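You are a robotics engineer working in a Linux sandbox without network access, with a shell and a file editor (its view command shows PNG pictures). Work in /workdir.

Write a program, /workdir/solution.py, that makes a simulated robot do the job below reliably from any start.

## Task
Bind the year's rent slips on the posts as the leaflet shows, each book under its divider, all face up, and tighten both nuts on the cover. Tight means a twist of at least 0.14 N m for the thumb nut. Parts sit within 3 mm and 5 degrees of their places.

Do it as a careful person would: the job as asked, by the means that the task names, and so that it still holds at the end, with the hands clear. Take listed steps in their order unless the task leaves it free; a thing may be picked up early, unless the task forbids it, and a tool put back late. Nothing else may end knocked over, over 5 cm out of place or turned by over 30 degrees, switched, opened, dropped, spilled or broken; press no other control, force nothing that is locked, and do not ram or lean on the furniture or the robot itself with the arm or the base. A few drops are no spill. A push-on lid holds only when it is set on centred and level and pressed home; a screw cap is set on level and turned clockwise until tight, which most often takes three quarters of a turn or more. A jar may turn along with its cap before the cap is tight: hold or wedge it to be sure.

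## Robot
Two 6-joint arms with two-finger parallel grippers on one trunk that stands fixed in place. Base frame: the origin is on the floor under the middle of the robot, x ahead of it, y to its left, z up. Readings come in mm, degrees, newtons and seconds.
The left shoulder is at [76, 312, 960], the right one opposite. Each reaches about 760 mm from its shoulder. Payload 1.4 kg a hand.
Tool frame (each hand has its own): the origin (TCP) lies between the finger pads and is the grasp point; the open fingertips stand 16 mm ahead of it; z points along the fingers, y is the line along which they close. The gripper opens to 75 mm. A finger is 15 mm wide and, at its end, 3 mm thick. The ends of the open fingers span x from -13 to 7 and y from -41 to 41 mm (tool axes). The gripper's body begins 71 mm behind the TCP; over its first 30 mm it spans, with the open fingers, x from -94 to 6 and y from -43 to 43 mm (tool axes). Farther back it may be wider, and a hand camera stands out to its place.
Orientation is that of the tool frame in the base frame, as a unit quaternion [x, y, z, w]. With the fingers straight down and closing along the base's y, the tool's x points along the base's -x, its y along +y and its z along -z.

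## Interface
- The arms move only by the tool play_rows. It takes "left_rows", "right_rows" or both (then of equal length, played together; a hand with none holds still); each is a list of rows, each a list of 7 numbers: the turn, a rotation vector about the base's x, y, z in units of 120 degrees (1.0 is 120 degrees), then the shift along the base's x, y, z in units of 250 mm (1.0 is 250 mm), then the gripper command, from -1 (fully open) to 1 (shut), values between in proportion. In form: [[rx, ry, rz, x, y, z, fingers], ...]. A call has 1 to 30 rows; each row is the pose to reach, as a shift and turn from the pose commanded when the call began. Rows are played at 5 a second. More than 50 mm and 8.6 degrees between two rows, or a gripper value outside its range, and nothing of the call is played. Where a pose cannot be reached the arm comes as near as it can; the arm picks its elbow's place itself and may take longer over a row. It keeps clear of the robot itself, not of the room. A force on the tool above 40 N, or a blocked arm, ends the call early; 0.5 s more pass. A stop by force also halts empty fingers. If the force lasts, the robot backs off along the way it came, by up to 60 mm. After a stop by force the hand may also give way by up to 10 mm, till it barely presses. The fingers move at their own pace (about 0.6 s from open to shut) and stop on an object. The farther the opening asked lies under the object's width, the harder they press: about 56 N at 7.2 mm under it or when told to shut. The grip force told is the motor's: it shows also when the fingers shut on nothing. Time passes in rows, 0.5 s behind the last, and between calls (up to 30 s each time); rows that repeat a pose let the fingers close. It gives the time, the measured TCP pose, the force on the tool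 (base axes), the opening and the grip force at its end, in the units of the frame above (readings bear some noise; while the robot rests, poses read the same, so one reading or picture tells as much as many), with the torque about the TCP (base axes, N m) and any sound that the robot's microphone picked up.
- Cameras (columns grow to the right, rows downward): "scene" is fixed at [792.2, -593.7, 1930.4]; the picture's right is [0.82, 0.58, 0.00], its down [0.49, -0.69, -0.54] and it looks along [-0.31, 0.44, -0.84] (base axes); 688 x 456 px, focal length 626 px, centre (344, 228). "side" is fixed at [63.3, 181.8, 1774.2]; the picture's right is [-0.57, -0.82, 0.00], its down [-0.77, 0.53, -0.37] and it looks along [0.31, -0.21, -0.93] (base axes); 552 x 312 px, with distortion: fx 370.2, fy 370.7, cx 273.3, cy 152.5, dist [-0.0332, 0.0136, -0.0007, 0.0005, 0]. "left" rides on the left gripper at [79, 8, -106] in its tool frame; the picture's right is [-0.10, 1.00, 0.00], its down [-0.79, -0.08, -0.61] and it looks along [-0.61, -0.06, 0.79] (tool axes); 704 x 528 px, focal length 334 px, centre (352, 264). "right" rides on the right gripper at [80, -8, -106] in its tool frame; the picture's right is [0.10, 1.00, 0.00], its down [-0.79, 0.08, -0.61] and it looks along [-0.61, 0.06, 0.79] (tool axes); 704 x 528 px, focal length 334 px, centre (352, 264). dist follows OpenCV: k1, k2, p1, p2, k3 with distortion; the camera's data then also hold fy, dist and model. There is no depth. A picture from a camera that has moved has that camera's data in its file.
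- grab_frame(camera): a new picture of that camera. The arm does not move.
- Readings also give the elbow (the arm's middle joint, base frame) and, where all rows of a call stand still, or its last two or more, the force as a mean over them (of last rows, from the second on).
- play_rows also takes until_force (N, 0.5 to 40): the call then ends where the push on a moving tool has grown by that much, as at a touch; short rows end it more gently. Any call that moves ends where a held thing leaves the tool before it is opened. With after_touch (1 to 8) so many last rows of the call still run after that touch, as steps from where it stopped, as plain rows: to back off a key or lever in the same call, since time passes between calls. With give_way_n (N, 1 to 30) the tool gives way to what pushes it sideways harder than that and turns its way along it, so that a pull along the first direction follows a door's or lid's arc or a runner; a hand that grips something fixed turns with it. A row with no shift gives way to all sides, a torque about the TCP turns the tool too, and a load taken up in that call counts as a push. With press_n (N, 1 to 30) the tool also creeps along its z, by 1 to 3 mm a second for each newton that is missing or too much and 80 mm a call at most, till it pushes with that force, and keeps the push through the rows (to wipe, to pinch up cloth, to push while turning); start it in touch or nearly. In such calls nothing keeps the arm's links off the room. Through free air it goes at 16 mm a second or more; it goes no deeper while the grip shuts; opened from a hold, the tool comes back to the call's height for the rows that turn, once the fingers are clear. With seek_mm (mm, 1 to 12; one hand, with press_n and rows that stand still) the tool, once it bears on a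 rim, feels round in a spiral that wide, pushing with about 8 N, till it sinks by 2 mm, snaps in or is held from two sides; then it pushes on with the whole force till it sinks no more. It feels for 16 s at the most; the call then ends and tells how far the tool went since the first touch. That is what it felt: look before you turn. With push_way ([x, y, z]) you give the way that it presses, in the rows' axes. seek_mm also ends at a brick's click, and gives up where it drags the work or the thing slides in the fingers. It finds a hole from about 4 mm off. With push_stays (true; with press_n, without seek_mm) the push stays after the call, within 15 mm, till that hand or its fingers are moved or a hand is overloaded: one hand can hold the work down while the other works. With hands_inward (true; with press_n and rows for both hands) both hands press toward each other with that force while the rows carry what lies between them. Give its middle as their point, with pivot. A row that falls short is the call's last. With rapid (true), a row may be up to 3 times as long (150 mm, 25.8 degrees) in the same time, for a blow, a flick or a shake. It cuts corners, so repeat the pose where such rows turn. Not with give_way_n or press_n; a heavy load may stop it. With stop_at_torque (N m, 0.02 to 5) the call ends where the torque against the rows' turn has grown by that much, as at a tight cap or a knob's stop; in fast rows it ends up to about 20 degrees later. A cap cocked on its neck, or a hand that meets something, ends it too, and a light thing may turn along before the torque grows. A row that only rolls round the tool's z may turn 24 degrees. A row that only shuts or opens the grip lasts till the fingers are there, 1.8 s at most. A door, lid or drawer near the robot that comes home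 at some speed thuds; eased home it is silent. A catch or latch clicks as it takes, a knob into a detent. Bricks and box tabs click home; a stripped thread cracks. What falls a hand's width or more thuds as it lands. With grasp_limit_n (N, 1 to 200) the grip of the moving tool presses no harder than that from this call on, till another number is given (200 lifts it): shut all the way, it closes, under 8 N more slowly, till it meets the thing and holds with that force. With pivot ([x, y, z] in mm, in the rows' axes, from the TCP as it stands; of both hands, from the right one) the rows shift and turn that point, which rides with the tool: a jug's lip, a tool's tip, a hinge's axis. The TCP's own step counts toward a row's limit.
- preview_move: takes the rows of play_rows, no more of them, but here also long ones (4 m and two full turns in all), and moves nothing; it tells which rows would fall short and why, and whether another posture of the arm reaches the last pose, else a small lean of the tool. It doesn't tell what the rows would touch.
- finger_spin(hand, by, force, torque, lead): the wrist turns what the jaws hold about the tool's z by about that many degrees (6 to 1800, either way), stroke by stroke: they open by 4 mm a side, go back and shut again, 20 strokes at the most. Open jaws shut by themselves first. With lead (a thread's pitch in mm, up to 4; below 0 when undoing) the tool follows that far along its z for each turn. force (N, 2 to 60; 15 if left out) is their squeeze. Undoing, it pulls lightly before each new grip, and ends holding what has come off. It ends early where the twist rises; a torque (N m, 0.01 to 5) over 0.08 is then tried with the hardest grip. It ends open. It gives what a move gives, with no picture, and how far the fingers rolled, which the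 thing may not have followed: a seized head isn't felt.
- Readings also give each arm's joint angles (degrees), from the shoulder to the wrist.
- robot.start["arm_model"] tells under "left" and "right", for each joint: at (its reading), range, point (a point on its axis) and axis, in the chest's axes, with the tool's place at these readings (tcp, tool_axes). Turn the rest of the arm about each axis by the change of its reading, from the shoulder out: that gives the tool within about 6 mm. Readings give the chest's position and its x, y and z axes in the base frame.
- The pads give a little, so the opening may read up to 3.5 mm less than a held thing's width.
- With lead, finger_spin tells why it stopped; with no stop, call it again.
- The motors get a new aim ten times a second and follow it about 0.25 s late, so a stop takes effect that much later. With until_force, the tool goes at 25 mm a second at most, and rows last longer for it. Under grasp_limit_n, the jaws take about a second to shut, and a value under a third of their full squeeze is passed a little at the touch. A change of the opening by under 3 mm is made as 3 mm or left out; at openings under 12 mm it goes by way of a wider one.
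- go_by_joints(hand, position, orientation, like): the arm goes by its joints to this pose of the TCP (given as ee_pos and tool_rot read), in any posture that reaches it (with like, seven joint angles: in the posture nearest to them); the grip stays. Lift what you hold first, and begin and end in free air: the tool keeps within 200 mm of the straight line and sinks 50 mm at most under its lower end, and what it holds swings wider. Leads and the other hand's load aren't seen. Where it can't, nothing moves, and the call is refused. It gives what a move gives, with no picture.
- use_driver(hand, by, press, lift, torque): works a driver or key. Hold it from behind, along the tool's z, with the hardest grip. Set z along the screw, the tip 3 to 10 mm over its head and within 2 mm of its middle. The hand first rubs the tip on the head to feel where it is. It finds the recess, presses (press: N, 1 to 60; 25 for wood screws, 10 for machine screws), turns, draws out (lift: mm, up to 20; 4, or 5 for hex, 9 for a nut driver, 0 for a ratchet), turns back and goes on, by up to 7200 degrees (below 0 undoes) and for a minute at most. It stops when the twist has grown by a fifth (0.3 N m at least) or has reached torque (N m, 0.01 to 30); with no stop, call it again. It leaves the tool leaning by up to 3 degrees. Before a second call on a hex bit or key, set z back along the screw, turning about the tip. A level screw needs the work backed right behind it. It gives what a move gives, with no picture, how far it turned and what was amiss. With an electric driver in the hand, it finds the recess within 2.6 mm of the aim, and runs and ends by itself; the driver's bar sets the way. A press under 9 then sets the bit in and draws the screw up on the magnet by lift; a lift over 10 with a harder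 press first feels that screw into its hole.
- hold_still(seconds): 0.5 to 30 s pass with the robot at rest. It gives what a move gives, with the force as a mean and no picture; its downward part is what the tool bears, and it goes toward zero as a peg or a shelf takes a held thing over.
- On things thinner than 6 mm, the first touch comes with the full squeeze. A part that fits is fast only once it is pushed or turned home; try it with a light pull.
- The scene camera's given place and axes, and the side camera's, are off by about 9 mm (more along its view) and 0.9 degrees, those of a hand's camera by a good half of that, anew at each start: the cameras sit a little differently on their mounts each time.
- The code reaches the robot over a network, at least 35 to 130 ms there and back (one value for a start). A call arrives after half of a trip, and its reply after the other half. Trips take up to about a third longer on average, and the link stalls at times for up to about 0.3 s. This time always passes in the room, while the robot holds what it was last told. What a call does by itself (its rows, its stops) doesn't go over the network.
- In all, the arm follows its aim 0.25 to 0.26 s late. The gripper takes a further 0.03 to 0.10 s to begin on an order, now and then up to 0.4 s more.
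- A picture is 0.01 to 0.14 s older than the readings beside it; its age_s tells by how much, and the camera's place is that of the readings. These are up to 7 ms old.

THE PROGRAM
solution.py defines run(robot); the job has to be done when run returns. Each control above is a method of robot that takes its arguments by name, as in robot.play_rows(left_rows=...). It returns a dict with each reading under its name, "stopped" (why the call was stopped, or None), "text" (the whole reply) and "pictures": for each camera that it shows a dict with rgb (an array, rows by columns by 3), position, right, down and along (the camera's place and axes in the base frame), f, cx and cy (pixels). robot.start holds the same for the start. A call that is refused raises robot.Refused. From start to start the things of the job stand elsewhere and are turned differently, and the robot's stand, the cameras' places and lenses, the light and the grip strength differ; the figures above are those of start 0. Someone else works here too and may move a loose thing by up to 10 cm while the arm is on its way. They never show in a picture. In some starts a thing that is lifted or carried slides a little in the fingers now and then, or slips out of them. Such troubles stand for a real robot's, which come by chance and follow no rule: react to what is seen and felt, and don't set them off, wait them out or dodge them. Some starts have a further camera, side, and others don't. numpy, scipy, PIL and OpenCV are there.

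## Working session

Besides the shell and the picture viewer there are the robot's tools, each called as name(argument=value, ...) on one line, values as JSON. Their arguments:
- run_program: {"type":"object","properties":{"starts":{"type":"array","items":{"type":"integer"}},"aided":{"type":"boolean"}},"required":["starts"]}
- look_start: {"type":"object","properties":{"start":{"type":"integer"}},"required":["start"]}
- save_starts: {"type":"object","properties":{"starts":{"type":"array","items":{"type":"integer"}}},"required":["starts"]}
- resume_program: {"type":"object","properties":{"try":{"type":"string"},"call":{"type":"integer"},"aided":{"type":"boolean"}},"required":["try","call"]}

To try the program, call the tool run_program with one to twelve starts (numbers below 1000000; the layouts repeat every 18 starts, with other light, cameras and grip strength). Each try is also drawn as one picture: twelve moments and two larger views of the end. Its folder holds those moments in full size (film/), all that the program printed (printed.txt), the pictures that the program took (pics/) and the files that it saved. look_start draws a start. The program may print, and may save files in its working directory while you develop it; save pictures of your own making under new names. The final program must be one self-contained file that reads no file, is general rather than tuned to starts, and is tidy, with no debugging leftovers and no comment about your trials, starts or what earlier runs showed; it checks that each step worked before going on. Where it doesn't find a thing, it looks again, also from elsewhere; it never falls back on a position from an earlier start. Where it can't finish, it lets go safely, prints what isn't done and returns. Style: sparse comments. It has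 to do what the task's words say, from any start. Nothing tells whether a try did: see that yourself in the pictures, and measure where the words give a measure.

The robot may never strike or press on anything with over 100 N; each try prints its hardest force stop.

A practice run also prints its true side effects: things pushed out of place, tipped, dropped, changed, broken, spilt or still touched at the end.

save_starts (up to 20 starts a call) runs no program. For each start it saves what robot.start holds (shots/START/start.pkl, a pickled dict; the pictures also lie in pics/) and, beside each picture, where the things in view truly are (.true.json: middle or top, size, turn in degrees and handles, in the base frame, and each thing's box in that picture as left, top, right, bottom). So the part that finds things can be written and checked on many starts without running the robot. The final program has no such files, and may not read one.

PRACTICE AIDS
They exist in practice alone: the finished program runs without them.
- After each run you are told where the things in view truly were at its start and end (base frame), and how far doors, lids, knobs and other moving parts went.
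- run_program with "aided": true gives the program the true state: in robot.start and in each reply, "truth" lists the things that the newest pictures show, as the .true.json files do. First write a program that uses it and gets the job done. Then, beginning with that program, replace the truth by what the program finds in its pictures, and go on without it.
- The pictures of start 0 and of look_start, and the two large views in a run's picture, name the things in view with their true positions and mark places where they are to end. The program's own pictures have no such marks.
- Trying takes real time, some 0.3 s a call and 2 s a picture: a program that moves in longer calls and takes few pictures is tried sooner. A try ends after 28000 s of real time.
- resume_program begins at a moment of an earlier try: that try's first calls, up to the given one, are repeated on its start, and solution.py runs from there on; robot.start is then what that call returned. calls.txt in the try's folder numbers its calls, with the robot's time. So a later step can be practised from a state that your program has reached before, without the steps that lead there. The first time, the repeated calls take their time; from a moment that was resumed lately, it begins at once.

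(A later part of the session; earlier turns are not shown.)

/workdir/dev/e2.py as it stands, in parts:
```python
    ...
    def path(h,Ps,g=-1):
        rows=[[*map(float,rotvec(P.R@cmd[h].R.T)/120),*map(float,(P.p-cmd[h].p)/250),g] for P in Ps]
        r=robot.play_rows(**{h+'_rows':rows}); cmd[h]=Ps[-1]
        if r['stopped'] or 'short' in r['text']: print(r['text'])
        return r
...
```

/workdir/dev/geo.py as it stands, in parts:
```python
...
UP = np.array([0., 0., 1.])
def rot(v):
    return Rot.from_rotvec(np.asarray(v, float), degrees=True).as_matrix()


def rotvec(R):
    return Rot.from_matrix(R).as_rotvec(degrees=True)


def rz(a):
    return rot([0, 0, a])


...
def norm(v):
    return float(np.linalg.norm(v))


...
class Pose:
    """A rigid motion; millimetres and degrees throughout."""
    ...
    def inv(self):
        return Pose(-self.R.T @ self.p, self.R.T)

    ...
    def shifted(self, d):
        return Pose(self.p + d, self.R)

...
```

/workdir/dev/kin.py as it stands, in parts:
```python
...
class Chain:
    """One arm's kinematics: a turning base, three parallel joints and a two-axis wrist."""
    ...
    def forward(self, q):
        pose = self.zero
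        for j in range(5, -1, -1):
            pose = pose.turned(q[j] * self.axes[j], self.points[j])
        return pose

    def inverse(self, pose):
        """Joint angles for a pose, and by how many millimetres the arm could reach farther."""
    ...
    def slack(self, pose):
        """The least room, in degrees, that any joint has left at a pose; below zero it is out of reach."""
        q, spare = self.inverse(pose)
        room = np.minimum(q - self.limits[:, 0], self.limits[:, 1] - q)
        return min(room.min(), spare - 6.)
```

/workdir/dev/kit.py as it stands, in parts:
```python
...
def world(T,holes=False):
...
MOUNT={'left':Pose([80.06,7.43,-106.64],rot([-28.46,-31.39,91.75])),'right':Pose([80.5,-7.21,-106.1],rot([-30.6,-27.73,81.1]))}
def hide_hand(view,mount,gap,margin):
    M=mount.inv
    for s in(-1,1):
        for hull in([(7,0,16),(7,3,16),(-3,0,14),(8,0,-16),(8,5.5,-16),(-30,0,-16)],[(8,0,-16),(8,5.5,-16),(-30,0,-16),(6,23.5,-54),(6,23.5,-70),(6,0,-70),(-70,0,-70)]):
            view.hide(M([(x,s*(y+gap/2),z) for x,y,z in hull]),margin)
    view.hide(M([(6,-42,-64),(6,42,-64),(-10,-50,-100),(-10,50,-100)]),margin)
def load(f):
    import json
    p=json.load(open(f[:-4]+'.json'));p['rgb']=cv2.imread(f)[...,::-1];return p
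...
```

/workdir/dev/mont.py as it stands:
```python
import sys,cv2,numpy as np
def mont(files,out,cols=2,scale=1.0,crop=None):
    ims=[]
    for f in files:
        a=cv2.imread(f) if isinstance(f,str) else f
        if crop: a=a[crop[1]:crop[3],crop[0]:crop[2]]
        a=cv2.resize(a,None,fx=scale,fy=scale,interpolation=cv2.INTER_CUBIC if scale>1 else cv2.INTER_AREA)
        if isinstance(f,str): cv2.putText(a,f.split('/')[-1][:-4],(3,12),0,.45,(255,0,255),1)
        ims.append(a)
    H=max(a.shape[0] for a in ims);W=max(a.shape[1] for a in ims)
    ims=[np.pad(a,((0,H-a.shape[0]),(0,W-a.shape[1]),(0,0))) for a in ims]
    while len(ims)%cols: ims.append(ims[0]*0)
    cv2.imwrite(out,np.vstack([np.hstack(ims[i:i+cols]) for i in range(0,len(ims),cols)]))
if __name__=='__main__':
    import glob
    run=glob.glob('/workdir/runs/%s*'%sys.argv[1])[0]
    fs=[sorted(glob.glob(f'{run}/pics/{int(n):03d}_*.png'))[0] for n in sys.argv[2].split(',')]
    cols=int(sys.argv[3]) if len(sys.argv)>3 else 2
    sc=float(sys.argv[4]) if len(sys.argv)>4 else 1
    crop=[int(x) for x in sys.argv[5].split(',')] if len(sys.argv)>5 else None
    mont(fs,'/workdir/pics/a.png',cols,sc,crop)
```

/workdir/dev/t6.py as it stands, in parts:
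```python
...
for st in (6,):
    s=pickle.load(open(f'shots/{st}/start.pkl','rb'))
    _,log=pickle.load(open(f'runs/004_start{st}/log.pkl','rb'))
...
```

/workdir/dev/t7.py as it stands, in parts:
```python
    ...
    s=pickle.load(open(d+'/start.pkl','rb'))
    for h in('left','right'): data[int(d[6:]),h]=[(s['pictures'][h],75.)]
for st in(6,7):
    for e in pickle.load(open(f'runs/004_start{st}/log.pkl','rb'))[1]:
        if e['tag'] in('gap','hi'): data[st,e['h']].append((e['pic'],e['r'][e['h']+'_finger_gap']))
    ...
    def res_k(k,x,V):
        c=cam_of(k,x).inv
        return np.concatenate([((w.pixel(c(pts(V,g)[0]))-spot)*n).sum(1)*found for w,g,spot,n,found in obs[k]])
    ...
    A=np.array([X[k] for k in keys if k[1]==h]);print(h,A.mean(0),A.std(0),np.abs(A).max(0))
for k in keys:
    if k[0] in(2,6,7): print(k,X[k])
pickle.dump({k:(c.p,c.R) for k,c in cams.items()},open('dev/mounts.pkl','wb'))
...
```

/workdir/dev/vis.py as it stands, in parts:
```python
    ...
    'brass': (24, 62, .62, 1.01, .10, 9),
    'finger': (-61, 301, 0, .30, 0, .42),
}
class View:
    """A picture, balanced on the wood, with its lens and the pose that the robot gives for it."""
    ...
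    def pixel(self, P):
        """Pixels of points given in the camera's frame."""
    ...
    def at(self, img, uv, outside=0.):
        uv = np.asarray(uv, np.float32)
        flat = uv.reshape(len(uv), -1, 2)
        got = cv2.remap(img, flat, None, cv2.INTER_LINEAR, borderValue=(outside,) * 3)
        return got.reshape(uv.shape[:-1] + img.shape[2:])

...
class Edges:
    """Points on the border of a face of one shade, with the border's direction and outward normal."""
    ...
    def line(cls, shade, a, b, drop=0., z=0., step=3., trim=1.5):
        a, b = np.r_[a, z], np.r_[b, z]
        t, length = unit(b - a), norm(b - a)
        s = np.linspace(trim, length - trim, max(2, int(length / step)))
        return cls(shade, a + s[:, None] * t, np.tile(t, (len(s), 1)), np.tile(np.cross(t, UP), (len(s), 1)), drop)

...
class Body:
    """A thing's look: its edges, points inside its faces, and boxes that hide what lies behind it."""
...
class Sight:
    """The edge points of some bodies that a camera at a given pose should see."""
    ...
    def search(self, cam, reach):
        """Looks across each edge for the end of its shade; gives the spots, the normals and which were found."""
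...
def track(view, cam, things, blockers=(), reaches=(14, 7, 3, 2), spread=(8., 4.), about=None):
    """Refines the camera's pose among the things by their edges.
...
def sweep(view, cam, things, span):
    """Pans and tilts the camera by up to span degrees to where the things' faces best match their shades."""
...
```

View /workdir/pics/a.png

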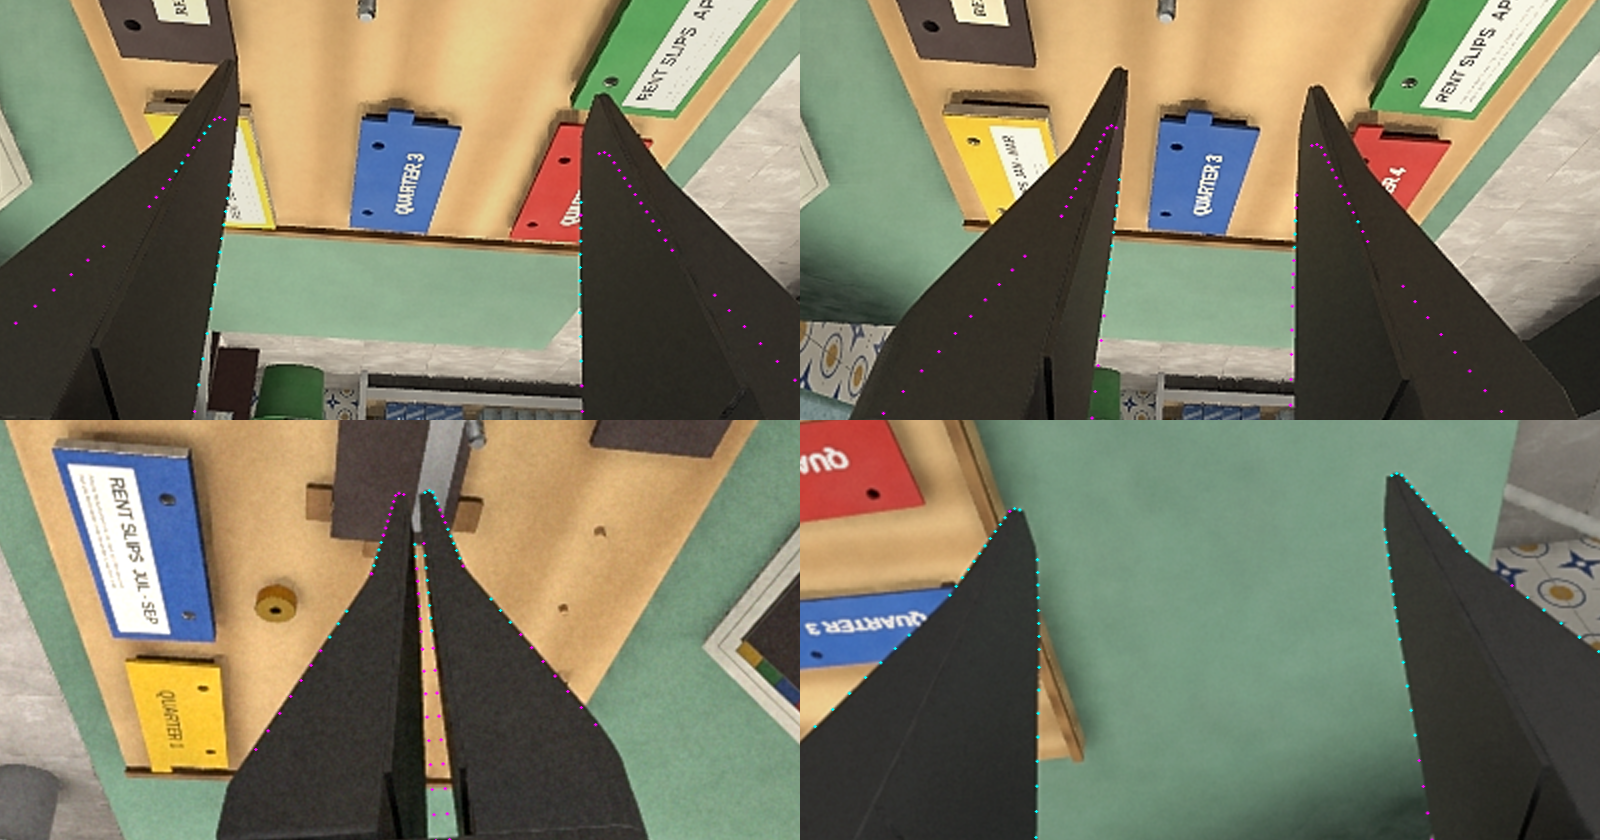

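```bash
cd /workdir; sed -i "s/'finger': (-61, 301, 0, .30, 0, .42)/'finger': (-61, 301, 0, .55, 0, .40)/" dev/vis.py; sed -i "s/^V0=.*/V0=np.array([(-46,0,-42),(-19.5,0,-2.3),(-5,0,14.5),(5.5,.75,16),(6.3,2.7,16),(7.3,7.3,-14),(7.3,10.5,-21),(8,22.3,-52)],float)/" dev/t7.py
python3 - <<'EOF'
s=open('/workdir/dev/t7.py').read()
s=s.replace("for k in keys:\n    if k[0] in(2,6,7)","print(sorted((round(float(np.mean(np.concatenate([o[4] for o in obs[k]])&(abs(res_k(k,X[k],V))<.7))),2),k) for k in keys)[:12])\nfor k in keys:\n    if k[0] in(2,6,7)")
open('/workdir/dev/t7.py','w').write(s)
EOF
python3 dev/t7.py
cat > dev/t8.py <<'EOF'
import sys,json,glob,pickle; sys.path.insert(0,'/workdir/dev')
from kit import *
from kin import *
from scipy.optimize import least_squares
np.set_printoptions(precision=2,suppress=True,linewidth=200,sign=' ')
MM={k:Pose(*v) for k,v in pickle.load(open('dev/mounts.pkl','rb')).items()}
s=pickle.load(open('shots/2/start.pkl','rb'))
things=list(world(json.load(open('shots/2/pics/000_scene.true.json'))['things']).values())
h='left';ch=Chain(s,h);D=[]
for f in sorted(glob.glob('runs/002_start2/pics/*_left.png')):
    v=View(load(f));hide_hand(v,MM[2,h],75,4)
    fit=track(v,sweep(v,v.given,things,8),things,reaches=(24,14,7,3,2),spread=(15,6))
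    T=fit.cam@MM[2,h].inv;G=v.given@MOUNT[h].inv;q=ch.inverse(G)[0]
    print(f[-12:-4],q.round(0),T.p-G.p,rotvec(T.R@G.R.T),(G.inv@T).p,rotvec((G.inv@T).R),ch.inverse(T)[0]-q);D.append((q,T))
def res(x):
    out=[]
    for q,T in D:
        P=ch.forward(q+x[:6]).shifted(x[6:9])@Pose(x[9:12],rot(x[12:15]));out.append(np.r_[P.p-T.p,4*rotvec(P.R@T.R.T)])
    return np.r_[np.ravel(out),x[:6]/3,x[6:9]/2,x[9:12]/1,x[12:15]/.3]
r=least_squares(res,np.zeros(15));print(r.x);print(r.fun[:-15].reshape(-1,6)/[1,1,1,4,4,4])
EOF
python3 dev/t8.py
```

```text
0 7225 0.3093220179855318
1 7200 0.22393662300708883
2 7128 0.17864552530404187
3 7083 0.15998400298843393
4 7036 0.13240917578482903
5 7030 0.13519951648265222
[[-46.7    0.36 -41.92]
 [-19.37   0.15  -1.57]
 [ -5.05  -0.05  14.48]
 [  5.64   0.74  16.  ]
 [  6.43   2.66  15.96]
 [  6.95   7.72 -13.99]
 [  7.01  10.94 -20.98]
 [  7.31  23.58 -51.95]]
left [ 0.18  0.94  0.88  0.01  0.    0.14] [ 3.59  2.9   4.2   0.29  0.3   0.21] [ 8.85  8.98  9.66  0.55  0.64  0.53]
right [-0.13 -1.64  0.78 -0.02  0.01 -0.09] [ 3.93  3.54  5.06  0.28  0.23  0.19] [  8.75  10.02  13.22   0.68   0.48   0.5 ]
[(0.62, (2, 'right')), (0.67, (12, 'left')), (0.68, (5, 'right')), (0.7, (6, 'right')), (0.7, (11, 'right')), (0.7, (33, 'left')), (0.71, (7, 'right')), (0.71, (15, 'right')), (0.71, (21, 'right')), (0.71, (27, 'left')), (0.71, (27, 'right')), (0.73, (25, 'right'))]
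(2, 'left') [-2.83 -1.3   5.01  0.22 -0.6   0.5 ]
(2, 'right') [ 7.13 -5.36  0.31  0.26 -0.17 -0.17]
(6, 'left') [-0.81 -2.27 -1.28 -0.46  0.36  0.03]
(6, 'right') [-0.41 -3.64  2.6   0.08 -0.39 -0.46]
(7, 'left') [ 0.53 -2.99 -0.01 -0.5  -0.    0.31]
(7, 'right') [ 1.53 -1.16  0.89  0.24 -0.02 -0.3 ]
000_left [ 17.  14.  93.  73.  89.  16.] [ 1.    3.1   1.02] [ 1.88  0.78  1.66] [-0.99  3.09 -1.05] [-1.88  0.77 -1.66] [ 0.01  1.12 -1.5   1.67  1.56  1.68]
002_left [ 26.  33.  80.  68.  90. -19.] [ 0.81  4.4   1.35] [ 2.12  0.55  1.71] [ 2.52  3.7  -1.36] [-1.11  1.87 -1.72] [-0.12  1.23 -1.89  2.09  1.63  1.62]
004_left [ 39.  53.  50.  77.  90. -51.] [ 1.88  5.83  0.51] [ 2.42  0.04  1.74] [ 5.81  1.95 -0.54] [ 0.    2.43 -1.73] [-0.14  2.06 -3.46  2.96  1.86  1.61]
007_left [ 38.  56.  53.  70.  90. -51.] [ 0.13  4.91  0.86] [ 2.38  0.23  1.44] [ 4.91  0.16 -0.9 ] [ 0.21  2.39 -1.43] [ 0.04  1.78 -3.11  3.01  1.72  1.49]
009_left [ 38.  53.  61.  58.  79. -51.] [-0.45  6.32 -2.16] [ 2.77  0.71  1.51] [ 6.65 -0.46  0.59] [ 0.34  2.76 -1.66] [ 0.04  1.67 -2.59  2.95  1.92  1.34]
011_left [ 42.  71.  25.  85.  92. -48.] [-0.21  6.6  -2.31] [ 2.38  0.09  1.52] [ 6.52 -0.27  2.54] [ 0.16  2.39 -1.49] [ -0.09   5.85 -10.78   6.67   1.65   1.48]
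015_left [ 33.  51.  66.  64.  89.  33.] [ 3.74  5.91 -0.51] [ 2.47  0.01  1.61] [-3.73  5.93  0.36] [-2.4   0.03 -1.71] [-0.29  1.36 -2.33  2.33  1.99  1.42]
018_left [ 36.  19. 120.  35.  81. -53.] [ 0.33  7.68 -0.58] [ 2.4   0.66  1.62] [ 7.64  0.4  -0.94] [ 0.31  2.39 -1.73] [-0.36  0.89 -1.    1.88  1.68  1.11]
020_left [ 36.  23. 123.  26.  81. -53.] [ 0.73  7.95  0.24] [ 2.46  0.74  1.61] [ 7.71  0.8  -1.9 ] [ 0.37  2.49 -1.7 ] [-0.42  0.8  -1.27  2.36  1.7   1.01]
022_left [  6.  28. 105.  45.  78. -84.] [-1.46  1.79  1.06] [ 1.47  1.71  1.48] [ 1.54 -1.44 -1.42] [ 1.37  1.5  -1.78] [ 0.34  1.09 -1.91  2.33  1.32  1.82]
025_left [  6.  33. 107.  38.  78. -84.] [-1.87  1.54  1.17] [ 1.41  1.76  1.43] [ 1.27 -1.85 -1.48] [ 1.43  1.44 -1.74] [ 0.35  0.94 -1.85  2.47  1.26  1.79]
[ 0.32  0.49 -0.15  1.36  1.73  1.84  4.8   0.76  1.5  -0.82  0.06 -0.24  0.02 -0.13 -0.02]
[[ 0.75  1.07 -0.41  0.27  0.21 -0.13]
 [ 0.18 -0.13 -0.51  0.11  0.1  -0.19]
 [-1.13 -0.5  -0.14 -0.14  0.19 -0.2 ]
 [ 0.35  0.55 -0.58 -0.11  0.01  0.1 ]
 [ 0.61 -0.55  0.8  -0.48 -0.03  0.22]
 [ 0.92 -1.01  2.67 -0.1  -0.1  -0.03]
 [-1.78 -0.82 -0.38 -0.02  0.28 -0.15]
 [ 0.34 -1.43  0.88 -0.12  0.04  0.07]
 [-0.26 -1.57 -0.18 -0.22 -0.02  0.11]
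 [-0.66  1.97 -1.18  0.3   0.17  0.06]
 [-0.51  2.23 -1.36  0.35  0.12  0.11]]
```

```bash
cd /workdir; cat > dev/t9.py <<'EOF'
import sys,json,glob,pickle; sys.path.insert(0,'/workdir/dev')
from kit import *
from mont import mont
np.set_printoptions(precision=2,suppress=True,linewidth=200,sign=' ')
MM={k:Pose(*v) for k,v in pickle.load(open('dev/mounts.pkl','rb')).items()}
VS=[]
def add(st,h,pic,g):
    W=world(json.load(open(f'shots/{st}/pics/000_scene.true.json'))['things'])
    things=[v for k,v in W.items() if k!='base']
    v=View(pic);hide_hand(v,MM[st,h],g,4)
    fit=track(v,sweep(v,v.given,things,8),things,reaches=(24,14,7,3,2),spread=(15,6))
    v.H=v.H.astype('f2');v.S=v.S.astype('f2');v.V=v.V.astype('f2');v.masks={}
    if fit.share>.7 and fit.count>150: VS.append((v,fit.cam,W))
for f in sorted(glob.glob('runs/002_start2/pics/*_left.png')+glob.glob('runs/002_start2/pics/0[23]1_right.png')+glob.glob('runs/002_start2/pics/029_right.png')):
    add(2,'left' if 'left' in f else 'right',load(f),75)
for st in(6,7):
    for e in pickle.load(open(f'runs/004_start{st}/log.pkl','rb'))[1]:
        if 'pic' in e and e['tag'] in('hi',''): add(st,e['h'],e['pic'],75)
for st in (1,5,8,9,10,12,15,17):
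    s=pickle.load(open(f'shots/{st}/start.pkl','rb'))
    for h in('left','right'): add(st,h,s['pictures'][h],75)
print(len(VS))
def edge3d(name,shade,a,b,z,reach=6,maxd=330):
    """solve an edge's sideways offset and height from all views"""
    e=Edges.line(shade,a,b,0,z,step=2);B=Body([e]);A=[];y=[]
    for v,cam,W in VS:
        pose=W[name][1]
        if norm(pose(e.P.mean(0))-cam.p)>maxd: continue
        S=Sight(v,cam,[(B,pose)],[t for k,t in W.items() if k!=name])
        if len(S.P)<3: continue
        spot,n,f=S.search(cam,reach)
        if f.mean()<.5: continue
        uv=v.pixel(cam.inv(S.P));m=((spot-uv)*n).sum(1)
        jn=((v.pixel(cam.inv(S.P+S.N))-uv)*n).sum(1);jz=((v.pixel(cam.inv(S.P+UP))-uv)*n).sum(1)
        A.append((np.median((jz/jn)[f])));y.append(np.median((m/jn)[f]))
    A=np.array(A);y=np.array(y);out=f'{name} {shade} {a} {b} z={z}:'
    for lab,k in(('away',A>0),('facing',A<0)):
        if k.sum()>=3:
            X=np.c_[np.ones(k.sum()),A[k]];w=np.ones(k.sum())
            for _ in range(10): c=np.linalg.lstsq(X*w[:,None],y[k]*w,rcond=None)[0];r=y[k]-X@c;w=1/np.sqrt(1+(r/.2)**2)
            out+=f' | {lab} n={k.sum()} out={c[0]:.2f} dz={c[1]:.2f} mad={np.median(abs(r)):.2f} med={np.median(y[k]):.2f} slope {A[k].min():.1f}..{A[k].max():.1f}'
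    print(out)
def rect(i,name,x0,x1,y0,y1,z=0,k=7,local=False):
    v,cam,W=VS[i];pose=W[name][1]
    if local: cam=track(v,cam,[W[name]],reaches=(3,2,2),spread=(2,.2)).cam
    X,Y=np.meshgrid(np.arange(x0,x1,1/k),np.arange(y1,y0,-1/k))
    im=np.clip(v.at(v.img,v.pixel(cam.inv(pose(np.dstack([X,Y,X*0+z]))))),0,255).astype('u1')[...,::-1].copy()
    for x in range(-(-x0//10)*10,x1,10): cv2.line(im,((x-x0)*k,0),((x-x0)*k,im.shape[0]),(255,255,0),1);cv2.putText(im,str(x),((x-x0)*k+2,10),0,.35,(255,255,255))
    for y in range(-(-y0//10)*10,y1,10): cv2.line(im,(0,(y1-y)*k),(im.shape[1],(y1-y)*k),(255,255,0),1);cv2.putText(im,str(y),(2,(y1-y)*k-2),0,.35,(255,255,255))
    return im
def sides(x0,x1,y0,y1):
    c=[(x0,y0),(x1,y0),(x1,y1),(x0,y1)];return [(c[i],c[(i+1)%4]) for i in range(4)]
if __name__=='__main__':
    for a,b in sides(-29,29,-65,65): edge3d('base','dark',a,b,0)
    for a,b in sides(-27,27,-63,63): edge3d('binder cover','dark',a,b,0)
    for a,b in sides(-27,27,-63,63): edge3d('green slip book','green',a,b,0)
    for a,b in sides(-27,27,-63,63): edge3d('blue divider','blue',a,b,0)
    for a,b in sides(-160,160,-330,330): edge3d('board','wood',a,b,0,8,450)
    mont([rect(7,'green slip book',-32,32,-80,80,local=True),rect(10,'blue divider',-32,32,-80,80,local=True),rect(3,'base',-45,45,-80,80,1)],'pics/a.png',3)
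EOF
python3 dev/t9.py
```

```text
37
base dark (-29, -65) (29, -65) z=0: | away n=8 out=0.23 dz=0.62 mad=0.03 med=0.73 slope 0.4..1.2
base dark (29, -65) (29, 65) z=0: | away n=17 out=0.08 dz=0.50 mad=0.17 med=0.23 slope 0.1..1.1
base dark (29, 65) (-29, 65) z=0: | away n=6 out=-0.36 dz=0.97 mad=0.08 med=0.62 slope 0.3..1.4 | facing n=10 out=0.50 dz=0.10 mad=0.20 med=0.47 slope -2.1..-0.1
base dark (-29, 65) (-29, -65) z=0: | away n=8 out=0.39 dz=-1.75 mad=0.15 med=0.03 slope 0.1..0.3 | facing n=10 out=0.04 dz=-3.33 mad=0.10 med=0.61 slope -0.7..-0.0
binder cover dark (-27, -63) (27, -63) z=0: | away n=11 out=0.06 dz=-0.03 mad=0.08 med=0.02 slope 0.0..1.5 | facing n=5 out=0.52 dz=-3.78 mad=0.08 med=3.27 slope -1.1..-0.6
binder cover dark (27, -63) (27, 63) z=0: | away n=13 out=0.26 dz=-0.23 mad=0.07 med=0.10 slope 0.5..1.4
binder cover dark (27, 63) (-27, 63) z=0: | facing n=5 out=-0.04 dz=-4.45 mad=0.07 med=0.79 slope -1.7..-0.1
binder cover dark (-27, 63) (-27, -63) z=0: | facing n=17 out=-0.22 dz=-4.19 mad=0.11 med=1.26 slope -1.6..-0.3
green slip book green (-27, -63) (27, -63) z=0: | away n=11 out=-0.13 dz=0.22 mad=0.04 med=-0.01 slope 0.1..1.5 | facing n=6 out=0.07 dz=-0.18 mad=0.03 med=0.17 slope -0.8..-0.0
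green slip book green (27, -63) (27, 63) z=0: | away n=5 out=0.03 dz=-0.20 mad=0.02 med=0.01 slope 0.0..0.3 | facing n=14 out=-3.37 dz=-12.73 mad=0.28 med=2.41 slope -0.7..-0.0
green slip book green (27, 63) (-27, 63) z=0: | facing n=6 out=-0.02 dz=0.03 mad=0.03 med=-0.04 slope -1.3..-0.1
green slip book green (-27, 63) (-27, -63) z=0: | away n=15 out=0.15 dz=-0.21 mad=0.05 med=0.04 slope 0.2..1.0
blue divider blue (-27, -63) (27, -63) z=0:
blue divider blue (27, -63) (27, 63) z=0: | away n=4 out=0.04 dz=-0.68 mad=0.03 med=-0.19 slope 0.2..0.7
blue divider blue (27, 63) (-27, 63) z=0:
blue divider blue (-27, 63) (-27, -63) z=0:
board wood (-160, -330) (160, -330) z=0: | away n=6 out=1.77 dz=2.21 mad=0.55 med=3.55 slope 0.4..2.4
board wood (160, -330) (160, 330) z=0: | away n=20 out=-0.55 dz=0.16 mad=0.10 med=-0.40 slope 0.6..2.0
board wood (160, 330) (-160, 330) z=0: | away n=4 out=-0.30 dz=6.73 mad=0.07 med=3.08 slope 0.4..0.5
board wood (-160, 330) (-160, -330) z=0: | away n=17 out=-0.17 dz=0.07 mad=0.05 med=-0.13 slope 0.3..1.3 | facing n=11 out=-0.09 dz=-1.43 mad=0.12 med=0.09 slope -0.4..-0.0
```

View /workdir/pics/a.png

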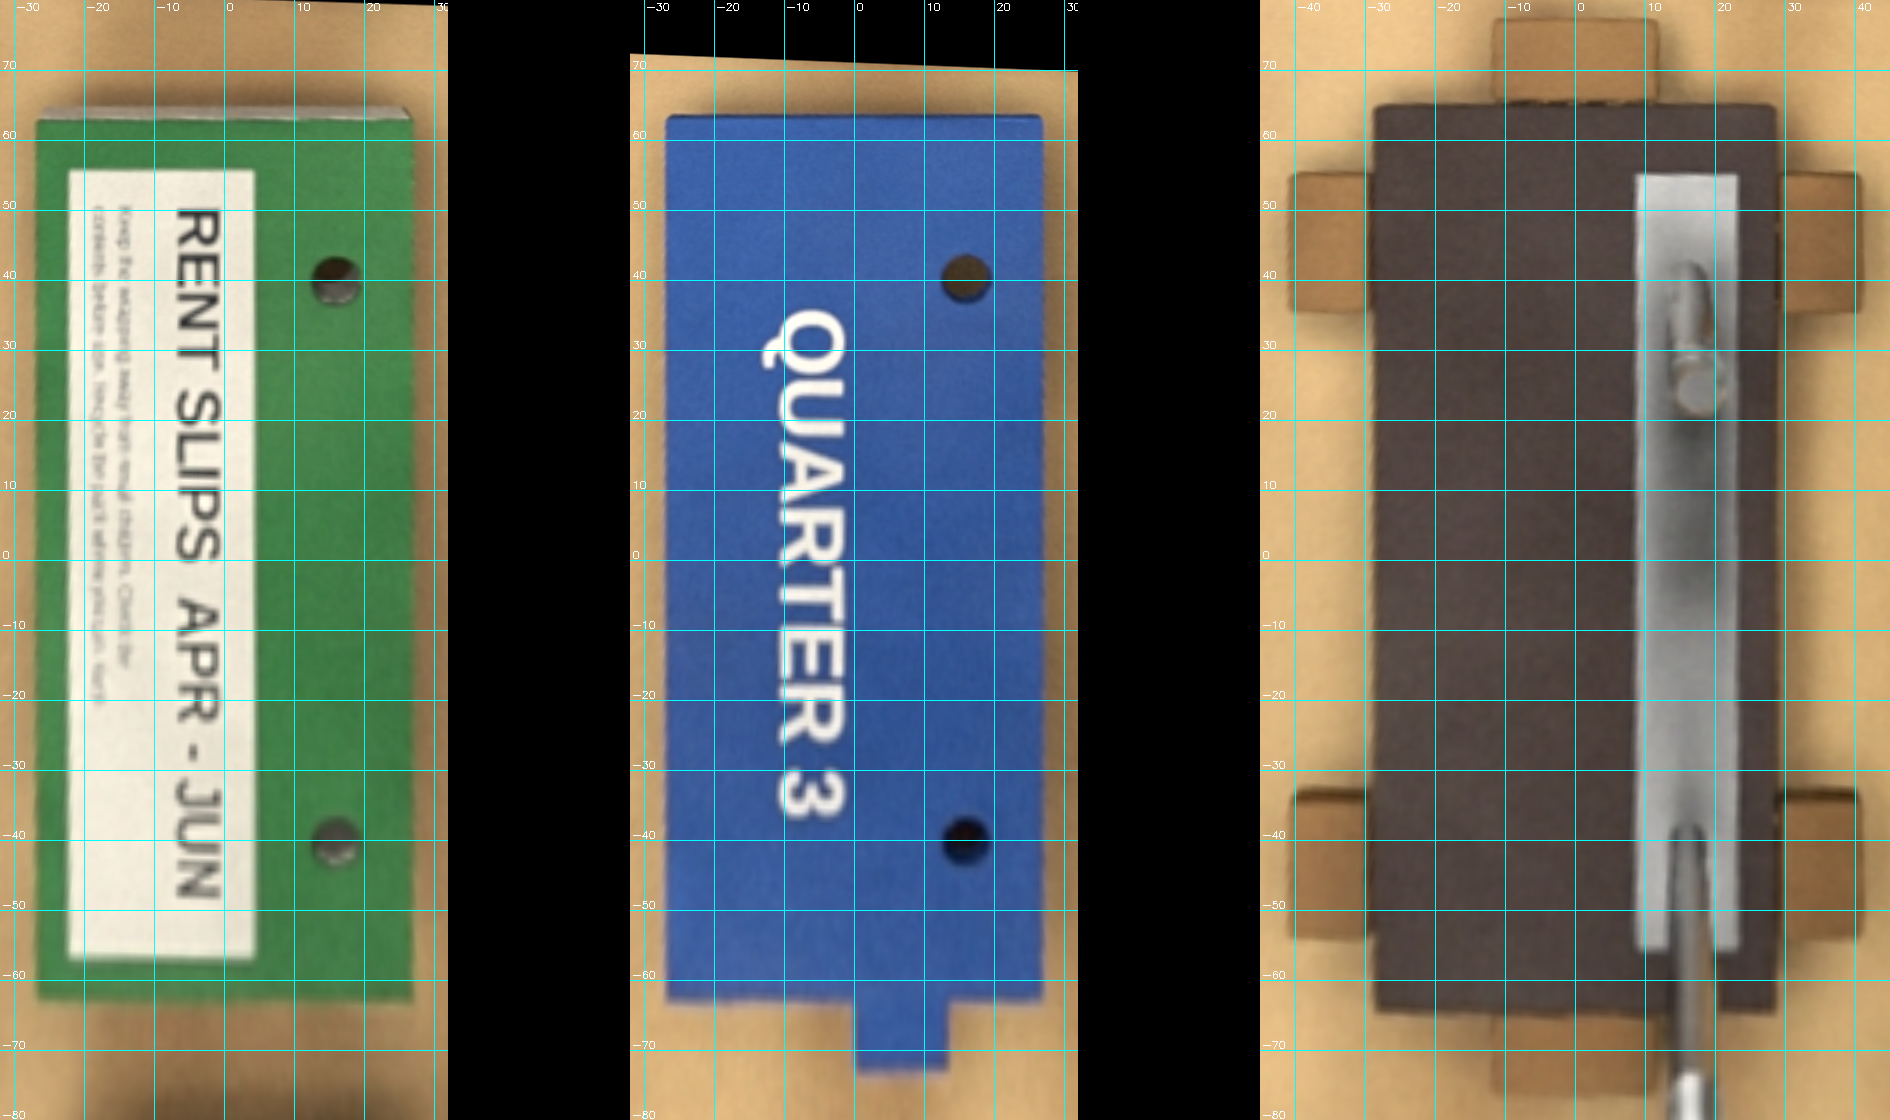

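```bash
cd /workdir; cat > dev/t10.py <<'EOF'
import sys,json,glob,pickle; sys.path.insert(0,'/workdir/dev')
from kit import *
from kin import *
DOWN=np.diag([-1.,1,-1])
s=pickle.load(open('shots/0/start.pkl','rb'));CH={h:Chain(s,h) for h in('left','right')}
def G(flip,pitch,lean,off): return Pose([0,off,10],rot([0,-lean,0])@rz(flip)@DOWN@rot([0,pitch,0]))
seen=set()
for st in range(18):
    W=world(json.load(open(f'shots/{st}/pics/000_scene.true.json'))['things']);b=W['base'][1]
    if tuple(b.p) in seen: continue
    seen.add(tuple(b.p));out=[]
    for n,(_,P) in W.items():
        if n in('base','board'): continue
        best=None;bp=None
        for h,c in CH.items():
          for flip in(90,-90):
            for lean in (0,2,4,6,8,10,12,14):
              for pitch in range(-30,21,5):
                for off in(0,-15,15):
                    g=G(flip,pitch,lean,off);cost=lean*5+abs(pitch+5)*.5+abs(off)*.3
                    if best and cost>=best[0]: continue
                    if min(c.slack(P@g),c.slack((P@g).shifted([0,0,30])))<3: continue
                    if bp is None or cost<bp[0]: bp=(cost,h[0],flip,pitch,lean,off)
                    if min(c.slack(b@g),c.slack((b@g).shifted([0,0,80])))<3: continue
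                    best=(cost,h[0],flip,pitch,lean,off)
        f=lambda x:'none' if x is None else f"{x[1]}{'+' if x[2]>0 else '-'}{x[3]}/{x[4]}/{x[5]}"
        out.append(n[0]+n.split()[-1][0]+':'+f(best)+('' if best and best[4]==0 else f'(pick {f(bp)})'))
    print(st,b.p[:2],' '.join(out))
EOF
python3 dev/t10.py
```

```text
0 [437.  40.] yb:l--5/0/0 yd:r+-10/0/0 gb:l--5/0/0 gd:r+-10/0/0 bb:l--5/0/0 bd:l--5/0/0 rb:r+-10/0/0 rd:l--5/0/0 bc:l--10/0/0
1 [537.  40.] yb:l--5/14/0(pick l+-5/14/0) yd:l--30/6/15(pick r+-5/0/0) gb:l+10/0/0 gd:r+-25/14/0(pick r-5/14/-15) bb:l--30/0/0 bd:l+10/0/0 rb:r+-30/6/-15(pick r+-5/0/0) rd:l+10/0/0 bc:none(pick none)
3 [ 487. -110.] yb:l--30/4/15(pick l+20/0/15) yd:r+-5/0/0 gb:r+-5/0/0 gd:r+-5/2/0(pick r+-5/2/0) bb:r+-5/0/0 bd:r+-30/2/-15(pick l+-5/0/0) rb:r+-5/0/0 rd:r+-15/0/0 bc:r-20/6/-15(pick r-20/6/-15)
4 [487. -10.] yb:l--20/2/0(pick l+0/2/0) yd:r+-15/0/0 gb:r+-15/0/0 gd:r+-15/2/0(pick r--5/2/0) bb:r+-15/0/0 bd:l--20/0/0 rb:r+-15/0/0 rd:l--20/0/0 bc:l--30/8/0(pick l+20/6/0)
5 [437. -60.] yb:l--15/0/0 yd:r+-5/0/0 gb:r+-5/0/0 gd:r+-5/0/0 bb:r+-5/0/0 bd:l--15/0/0 rb:r+-5/0/0 rd:l--15/0/0 bc:l--30/0/0
7 [ 437. -110.] yb:l--25/0/0 yd:r+-5/0/0 gb:r+-5/0/0 gd:r+-5/0/0 bb:r+-5/0/0 bd:l--25/0/0 rb:r+-5/0/0 rd:r+-5/0/0 bc:r-5/0/0
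8 [487. -60.] yb:l--25/2/0(pick l+20/0/0) yd:r+-5/0/0 gb:r+-5/0/0 gd:r+-5/2/0(pick r+-5/2/0) bb:r+-5/0/0 bd:l--30/0/0 rb:r+-5/0/0 rd:r+-25/0/0 bc:r-20/10/-15(pick l+20/8/15)
9 [ 437. -160.] yb:l--30/4/15(pick l+-5/0/0) yd:r+-5/0/0 gb:r+-5/0/0 gd:r+-5/0/0 bb:r+-5/0/0 bd:r+-15/0/0 rb:r+-5/0/0 rd:r+-5/0/0 bc:r--5/0/0
14 [487.  40.] yb:l--10/2/0(pick l+-5/2/0) yd:r+-25/0/0 gb:l--10/0/0 gd:r+-30/2/0(pick r-10/2/0) bb:l--10/0/0 bd:l--10/0/0 rb:r+-25/0/0 rd:l--10/0/0 bc:l+15/4/0(pick l+15/4/0)
```

```bash
cd /workdir; ls; ls dev; cat dev/geo.py dev/kin.py
```

```text
dev
pics
runs
shots
solution.py
start0
build.py
cls0.py
e1.py
e2.py
geo.py
kin.py
kit.py
mont.py
mounts.pkl
t1.py
t10.py
t2.py
t3.py
t4.py
t5.py
t6.py
t7.py
t8.py
t9.py
vis.py
import time

import cv2
import numpy as np
from scipy.spatial.transform import Rotation as Rot

UP = np.array([0., 0., 1.])


def rot(v):
    return Rot.from_rotvec(np.asarray(v, float), degrees=True).as_matrix()


def rotvec(R):
    return Rot.from_matrix(R).as_rotvec(degrees=True)


def rz(a):
    return rot([0, 0, a])


def unit(v):
    return v / np.linalg.norm(v, axis=-1, keepdims=True)


def norm(v):
    return float(np.linalg.norm(v))


def wrap(a, period=360.):
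    return (a + period / 2) % period - period / 2


def angle(a, b):
    return float(np.degrees(np.arccos(np.clip(unit(a) @ unit(b), -1, 1))))


class Pose:
    """A rigid motion; millimetres and degrees throughout."""

    def __init__(self, p=(0, 0, 0), R=None):
        self.p = np.array(p, float)
        self.R = np.eye(3) if R is None else np.array(R, float)

    def __matmul__(self, o):
        return Pose(self.p + self.R @ o.p, self.R @ o.R)

    def __call__(self, pts):
        return np.asarray(pts, float) @ self.R.T + self.p

    @property
    def inv(self):
        return Pose(-self.R.T @ self.p, self.R.T)

    @property
    def yaw(self):
        return float(np.degrees(np.arctan2(self.R[1, 0] - self.R[0, 1], self.R[0, 0] + self.R[1, 1])))

    @property
    def tilt(self):
        return angle(self.R[:, 2], UP)

    def shifted(self, d):
        return Pose(self.p + d, self.R)

    def turned(self, v, about=None):
        c = self.p if about is None else np.asarray(about, float)
        R = rot(v)
        return Pose(c + R @ (self.p - c), R @ self.R)

    def toward(self, o, s):
        return Pose(self.p + s * (o.p - self.p), rot(s * rotvec(o.R @ self.R.T)) @ self.R)

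    def gap(self, o):
        return norm(o.p - self.p), norm(rotvec(o.R @ self.R.T))
from geo import *


class Chain:
    """One arm's kinematics: a turning base, three parallel joints and a two-axis wrist."""

    def __init__(self, start, hand):
        model = start['arm_model'][hand]
        used = [0, 1, 3, 4, 5, 6]
        at = np.array(model['at'])[used]
        self.limits = np.array(model['range'])[used]
        points = np.array(model['point'])[used] + start['chest position']
        axes = unit(np.array(model['axis'])[used])
        tool = Pose(np.add(model['tcp'], start['chest position']),
                    Rot.from_matrix(np.transpose(model['tool_axes'])).as_matrix())
        for j in range(5, -1, -1):
            back = Pose().turned(-at[j] * axes[j], points[j])
            points[j + 1:], axes[j + 1:], tool = back(points[j + 1:]), axes[j + 1:] @ back.R.T, back @ tool
        self.axes = axes.round()
        self.side = -self.axes[0, 2]
        self.base = points[0]
        self.shoulder = np.array([points[1, 0] - self.base[0], points[1, 2]])
        self.upper, self.fore = (points[2] - points[1])[[0, 2]], (points[3] - points[2])[[0, 2]]
        self.link = points[4, 2] - points[3, 2]
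        wrist = np.array([points[3, 0], self.base[1], points[4, 2]])
        points[4] = points[5] = wrist
        points[1:4, 1] = self.base[1]
        self.points, self.zero = points, Pose(tool.p, tool.R.round())
        self.wrist = self.zero.inv(wrist)

    def forward(self, q):
        pose = self.zero
        for j in range(5, -1, -1):
            pose = pose.turned(q[j] * self.axes[j], self.points[j])
        return pose

    def inverse(self, pose):
        """Joint angles for a pose, and by how many millimetres the arm could reach farther."""
        w = pose(self.wrist) - [*self.base[:2], 0]
        heading = np.degrees(np.arctan2(w[1], w[0]))
        R = rz(-heading) @ pose.R
        slope = np.arctan2(R[0, 2], R[2, 2]) % (2 * np.pi)
        swing = np.degrees(np.arccos(np.clip(-self.side * R[1, 2], -1, 1)))
        d = np.array([np.hypot(w[0], w[1]), w[2]]) - self.shoulder - self.link * np.array([np.sin(slope), np.cos(slope)])
        a, b, c = norm(self.upper), norm(self.fore), norm(d)
        bend = np.arccos(np.clip((c * c - a * a - b * b) / (2 * a * b), -1, 1))
        lift = np.arctan2(*d) - np.arctan2(b * np.sin(bend), a + b * np.cos(bend)) - np.arctan2(*self.upper)
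        elbow = bend - np.arctan2(*self.fore) + np.arctan2(*self.upper)
        rest = (rot([0, np.degrees(slope), 0]) @ rot(swing * self.axes[4])).T @ R @ self.zero.R.T
        roll = np.degrees(np.arctan2(rest[0, 2], rest[0, 0]))
        return np.array([-self.side * heading, *np.degrees([lift, elbow, slope - lift - elbow]), swing, roll]), a + b - c

    def slack(self, pose):
        """The least room, in degrees, that any joint has left at a pose; below zero it is out of reach."""
        q, spare = self.inverse(pose)
        room = np.minimum(q - self.limits[:, 0], self.limits[:, 1] - q)
        return min(room.min(), spare - 6.)
```

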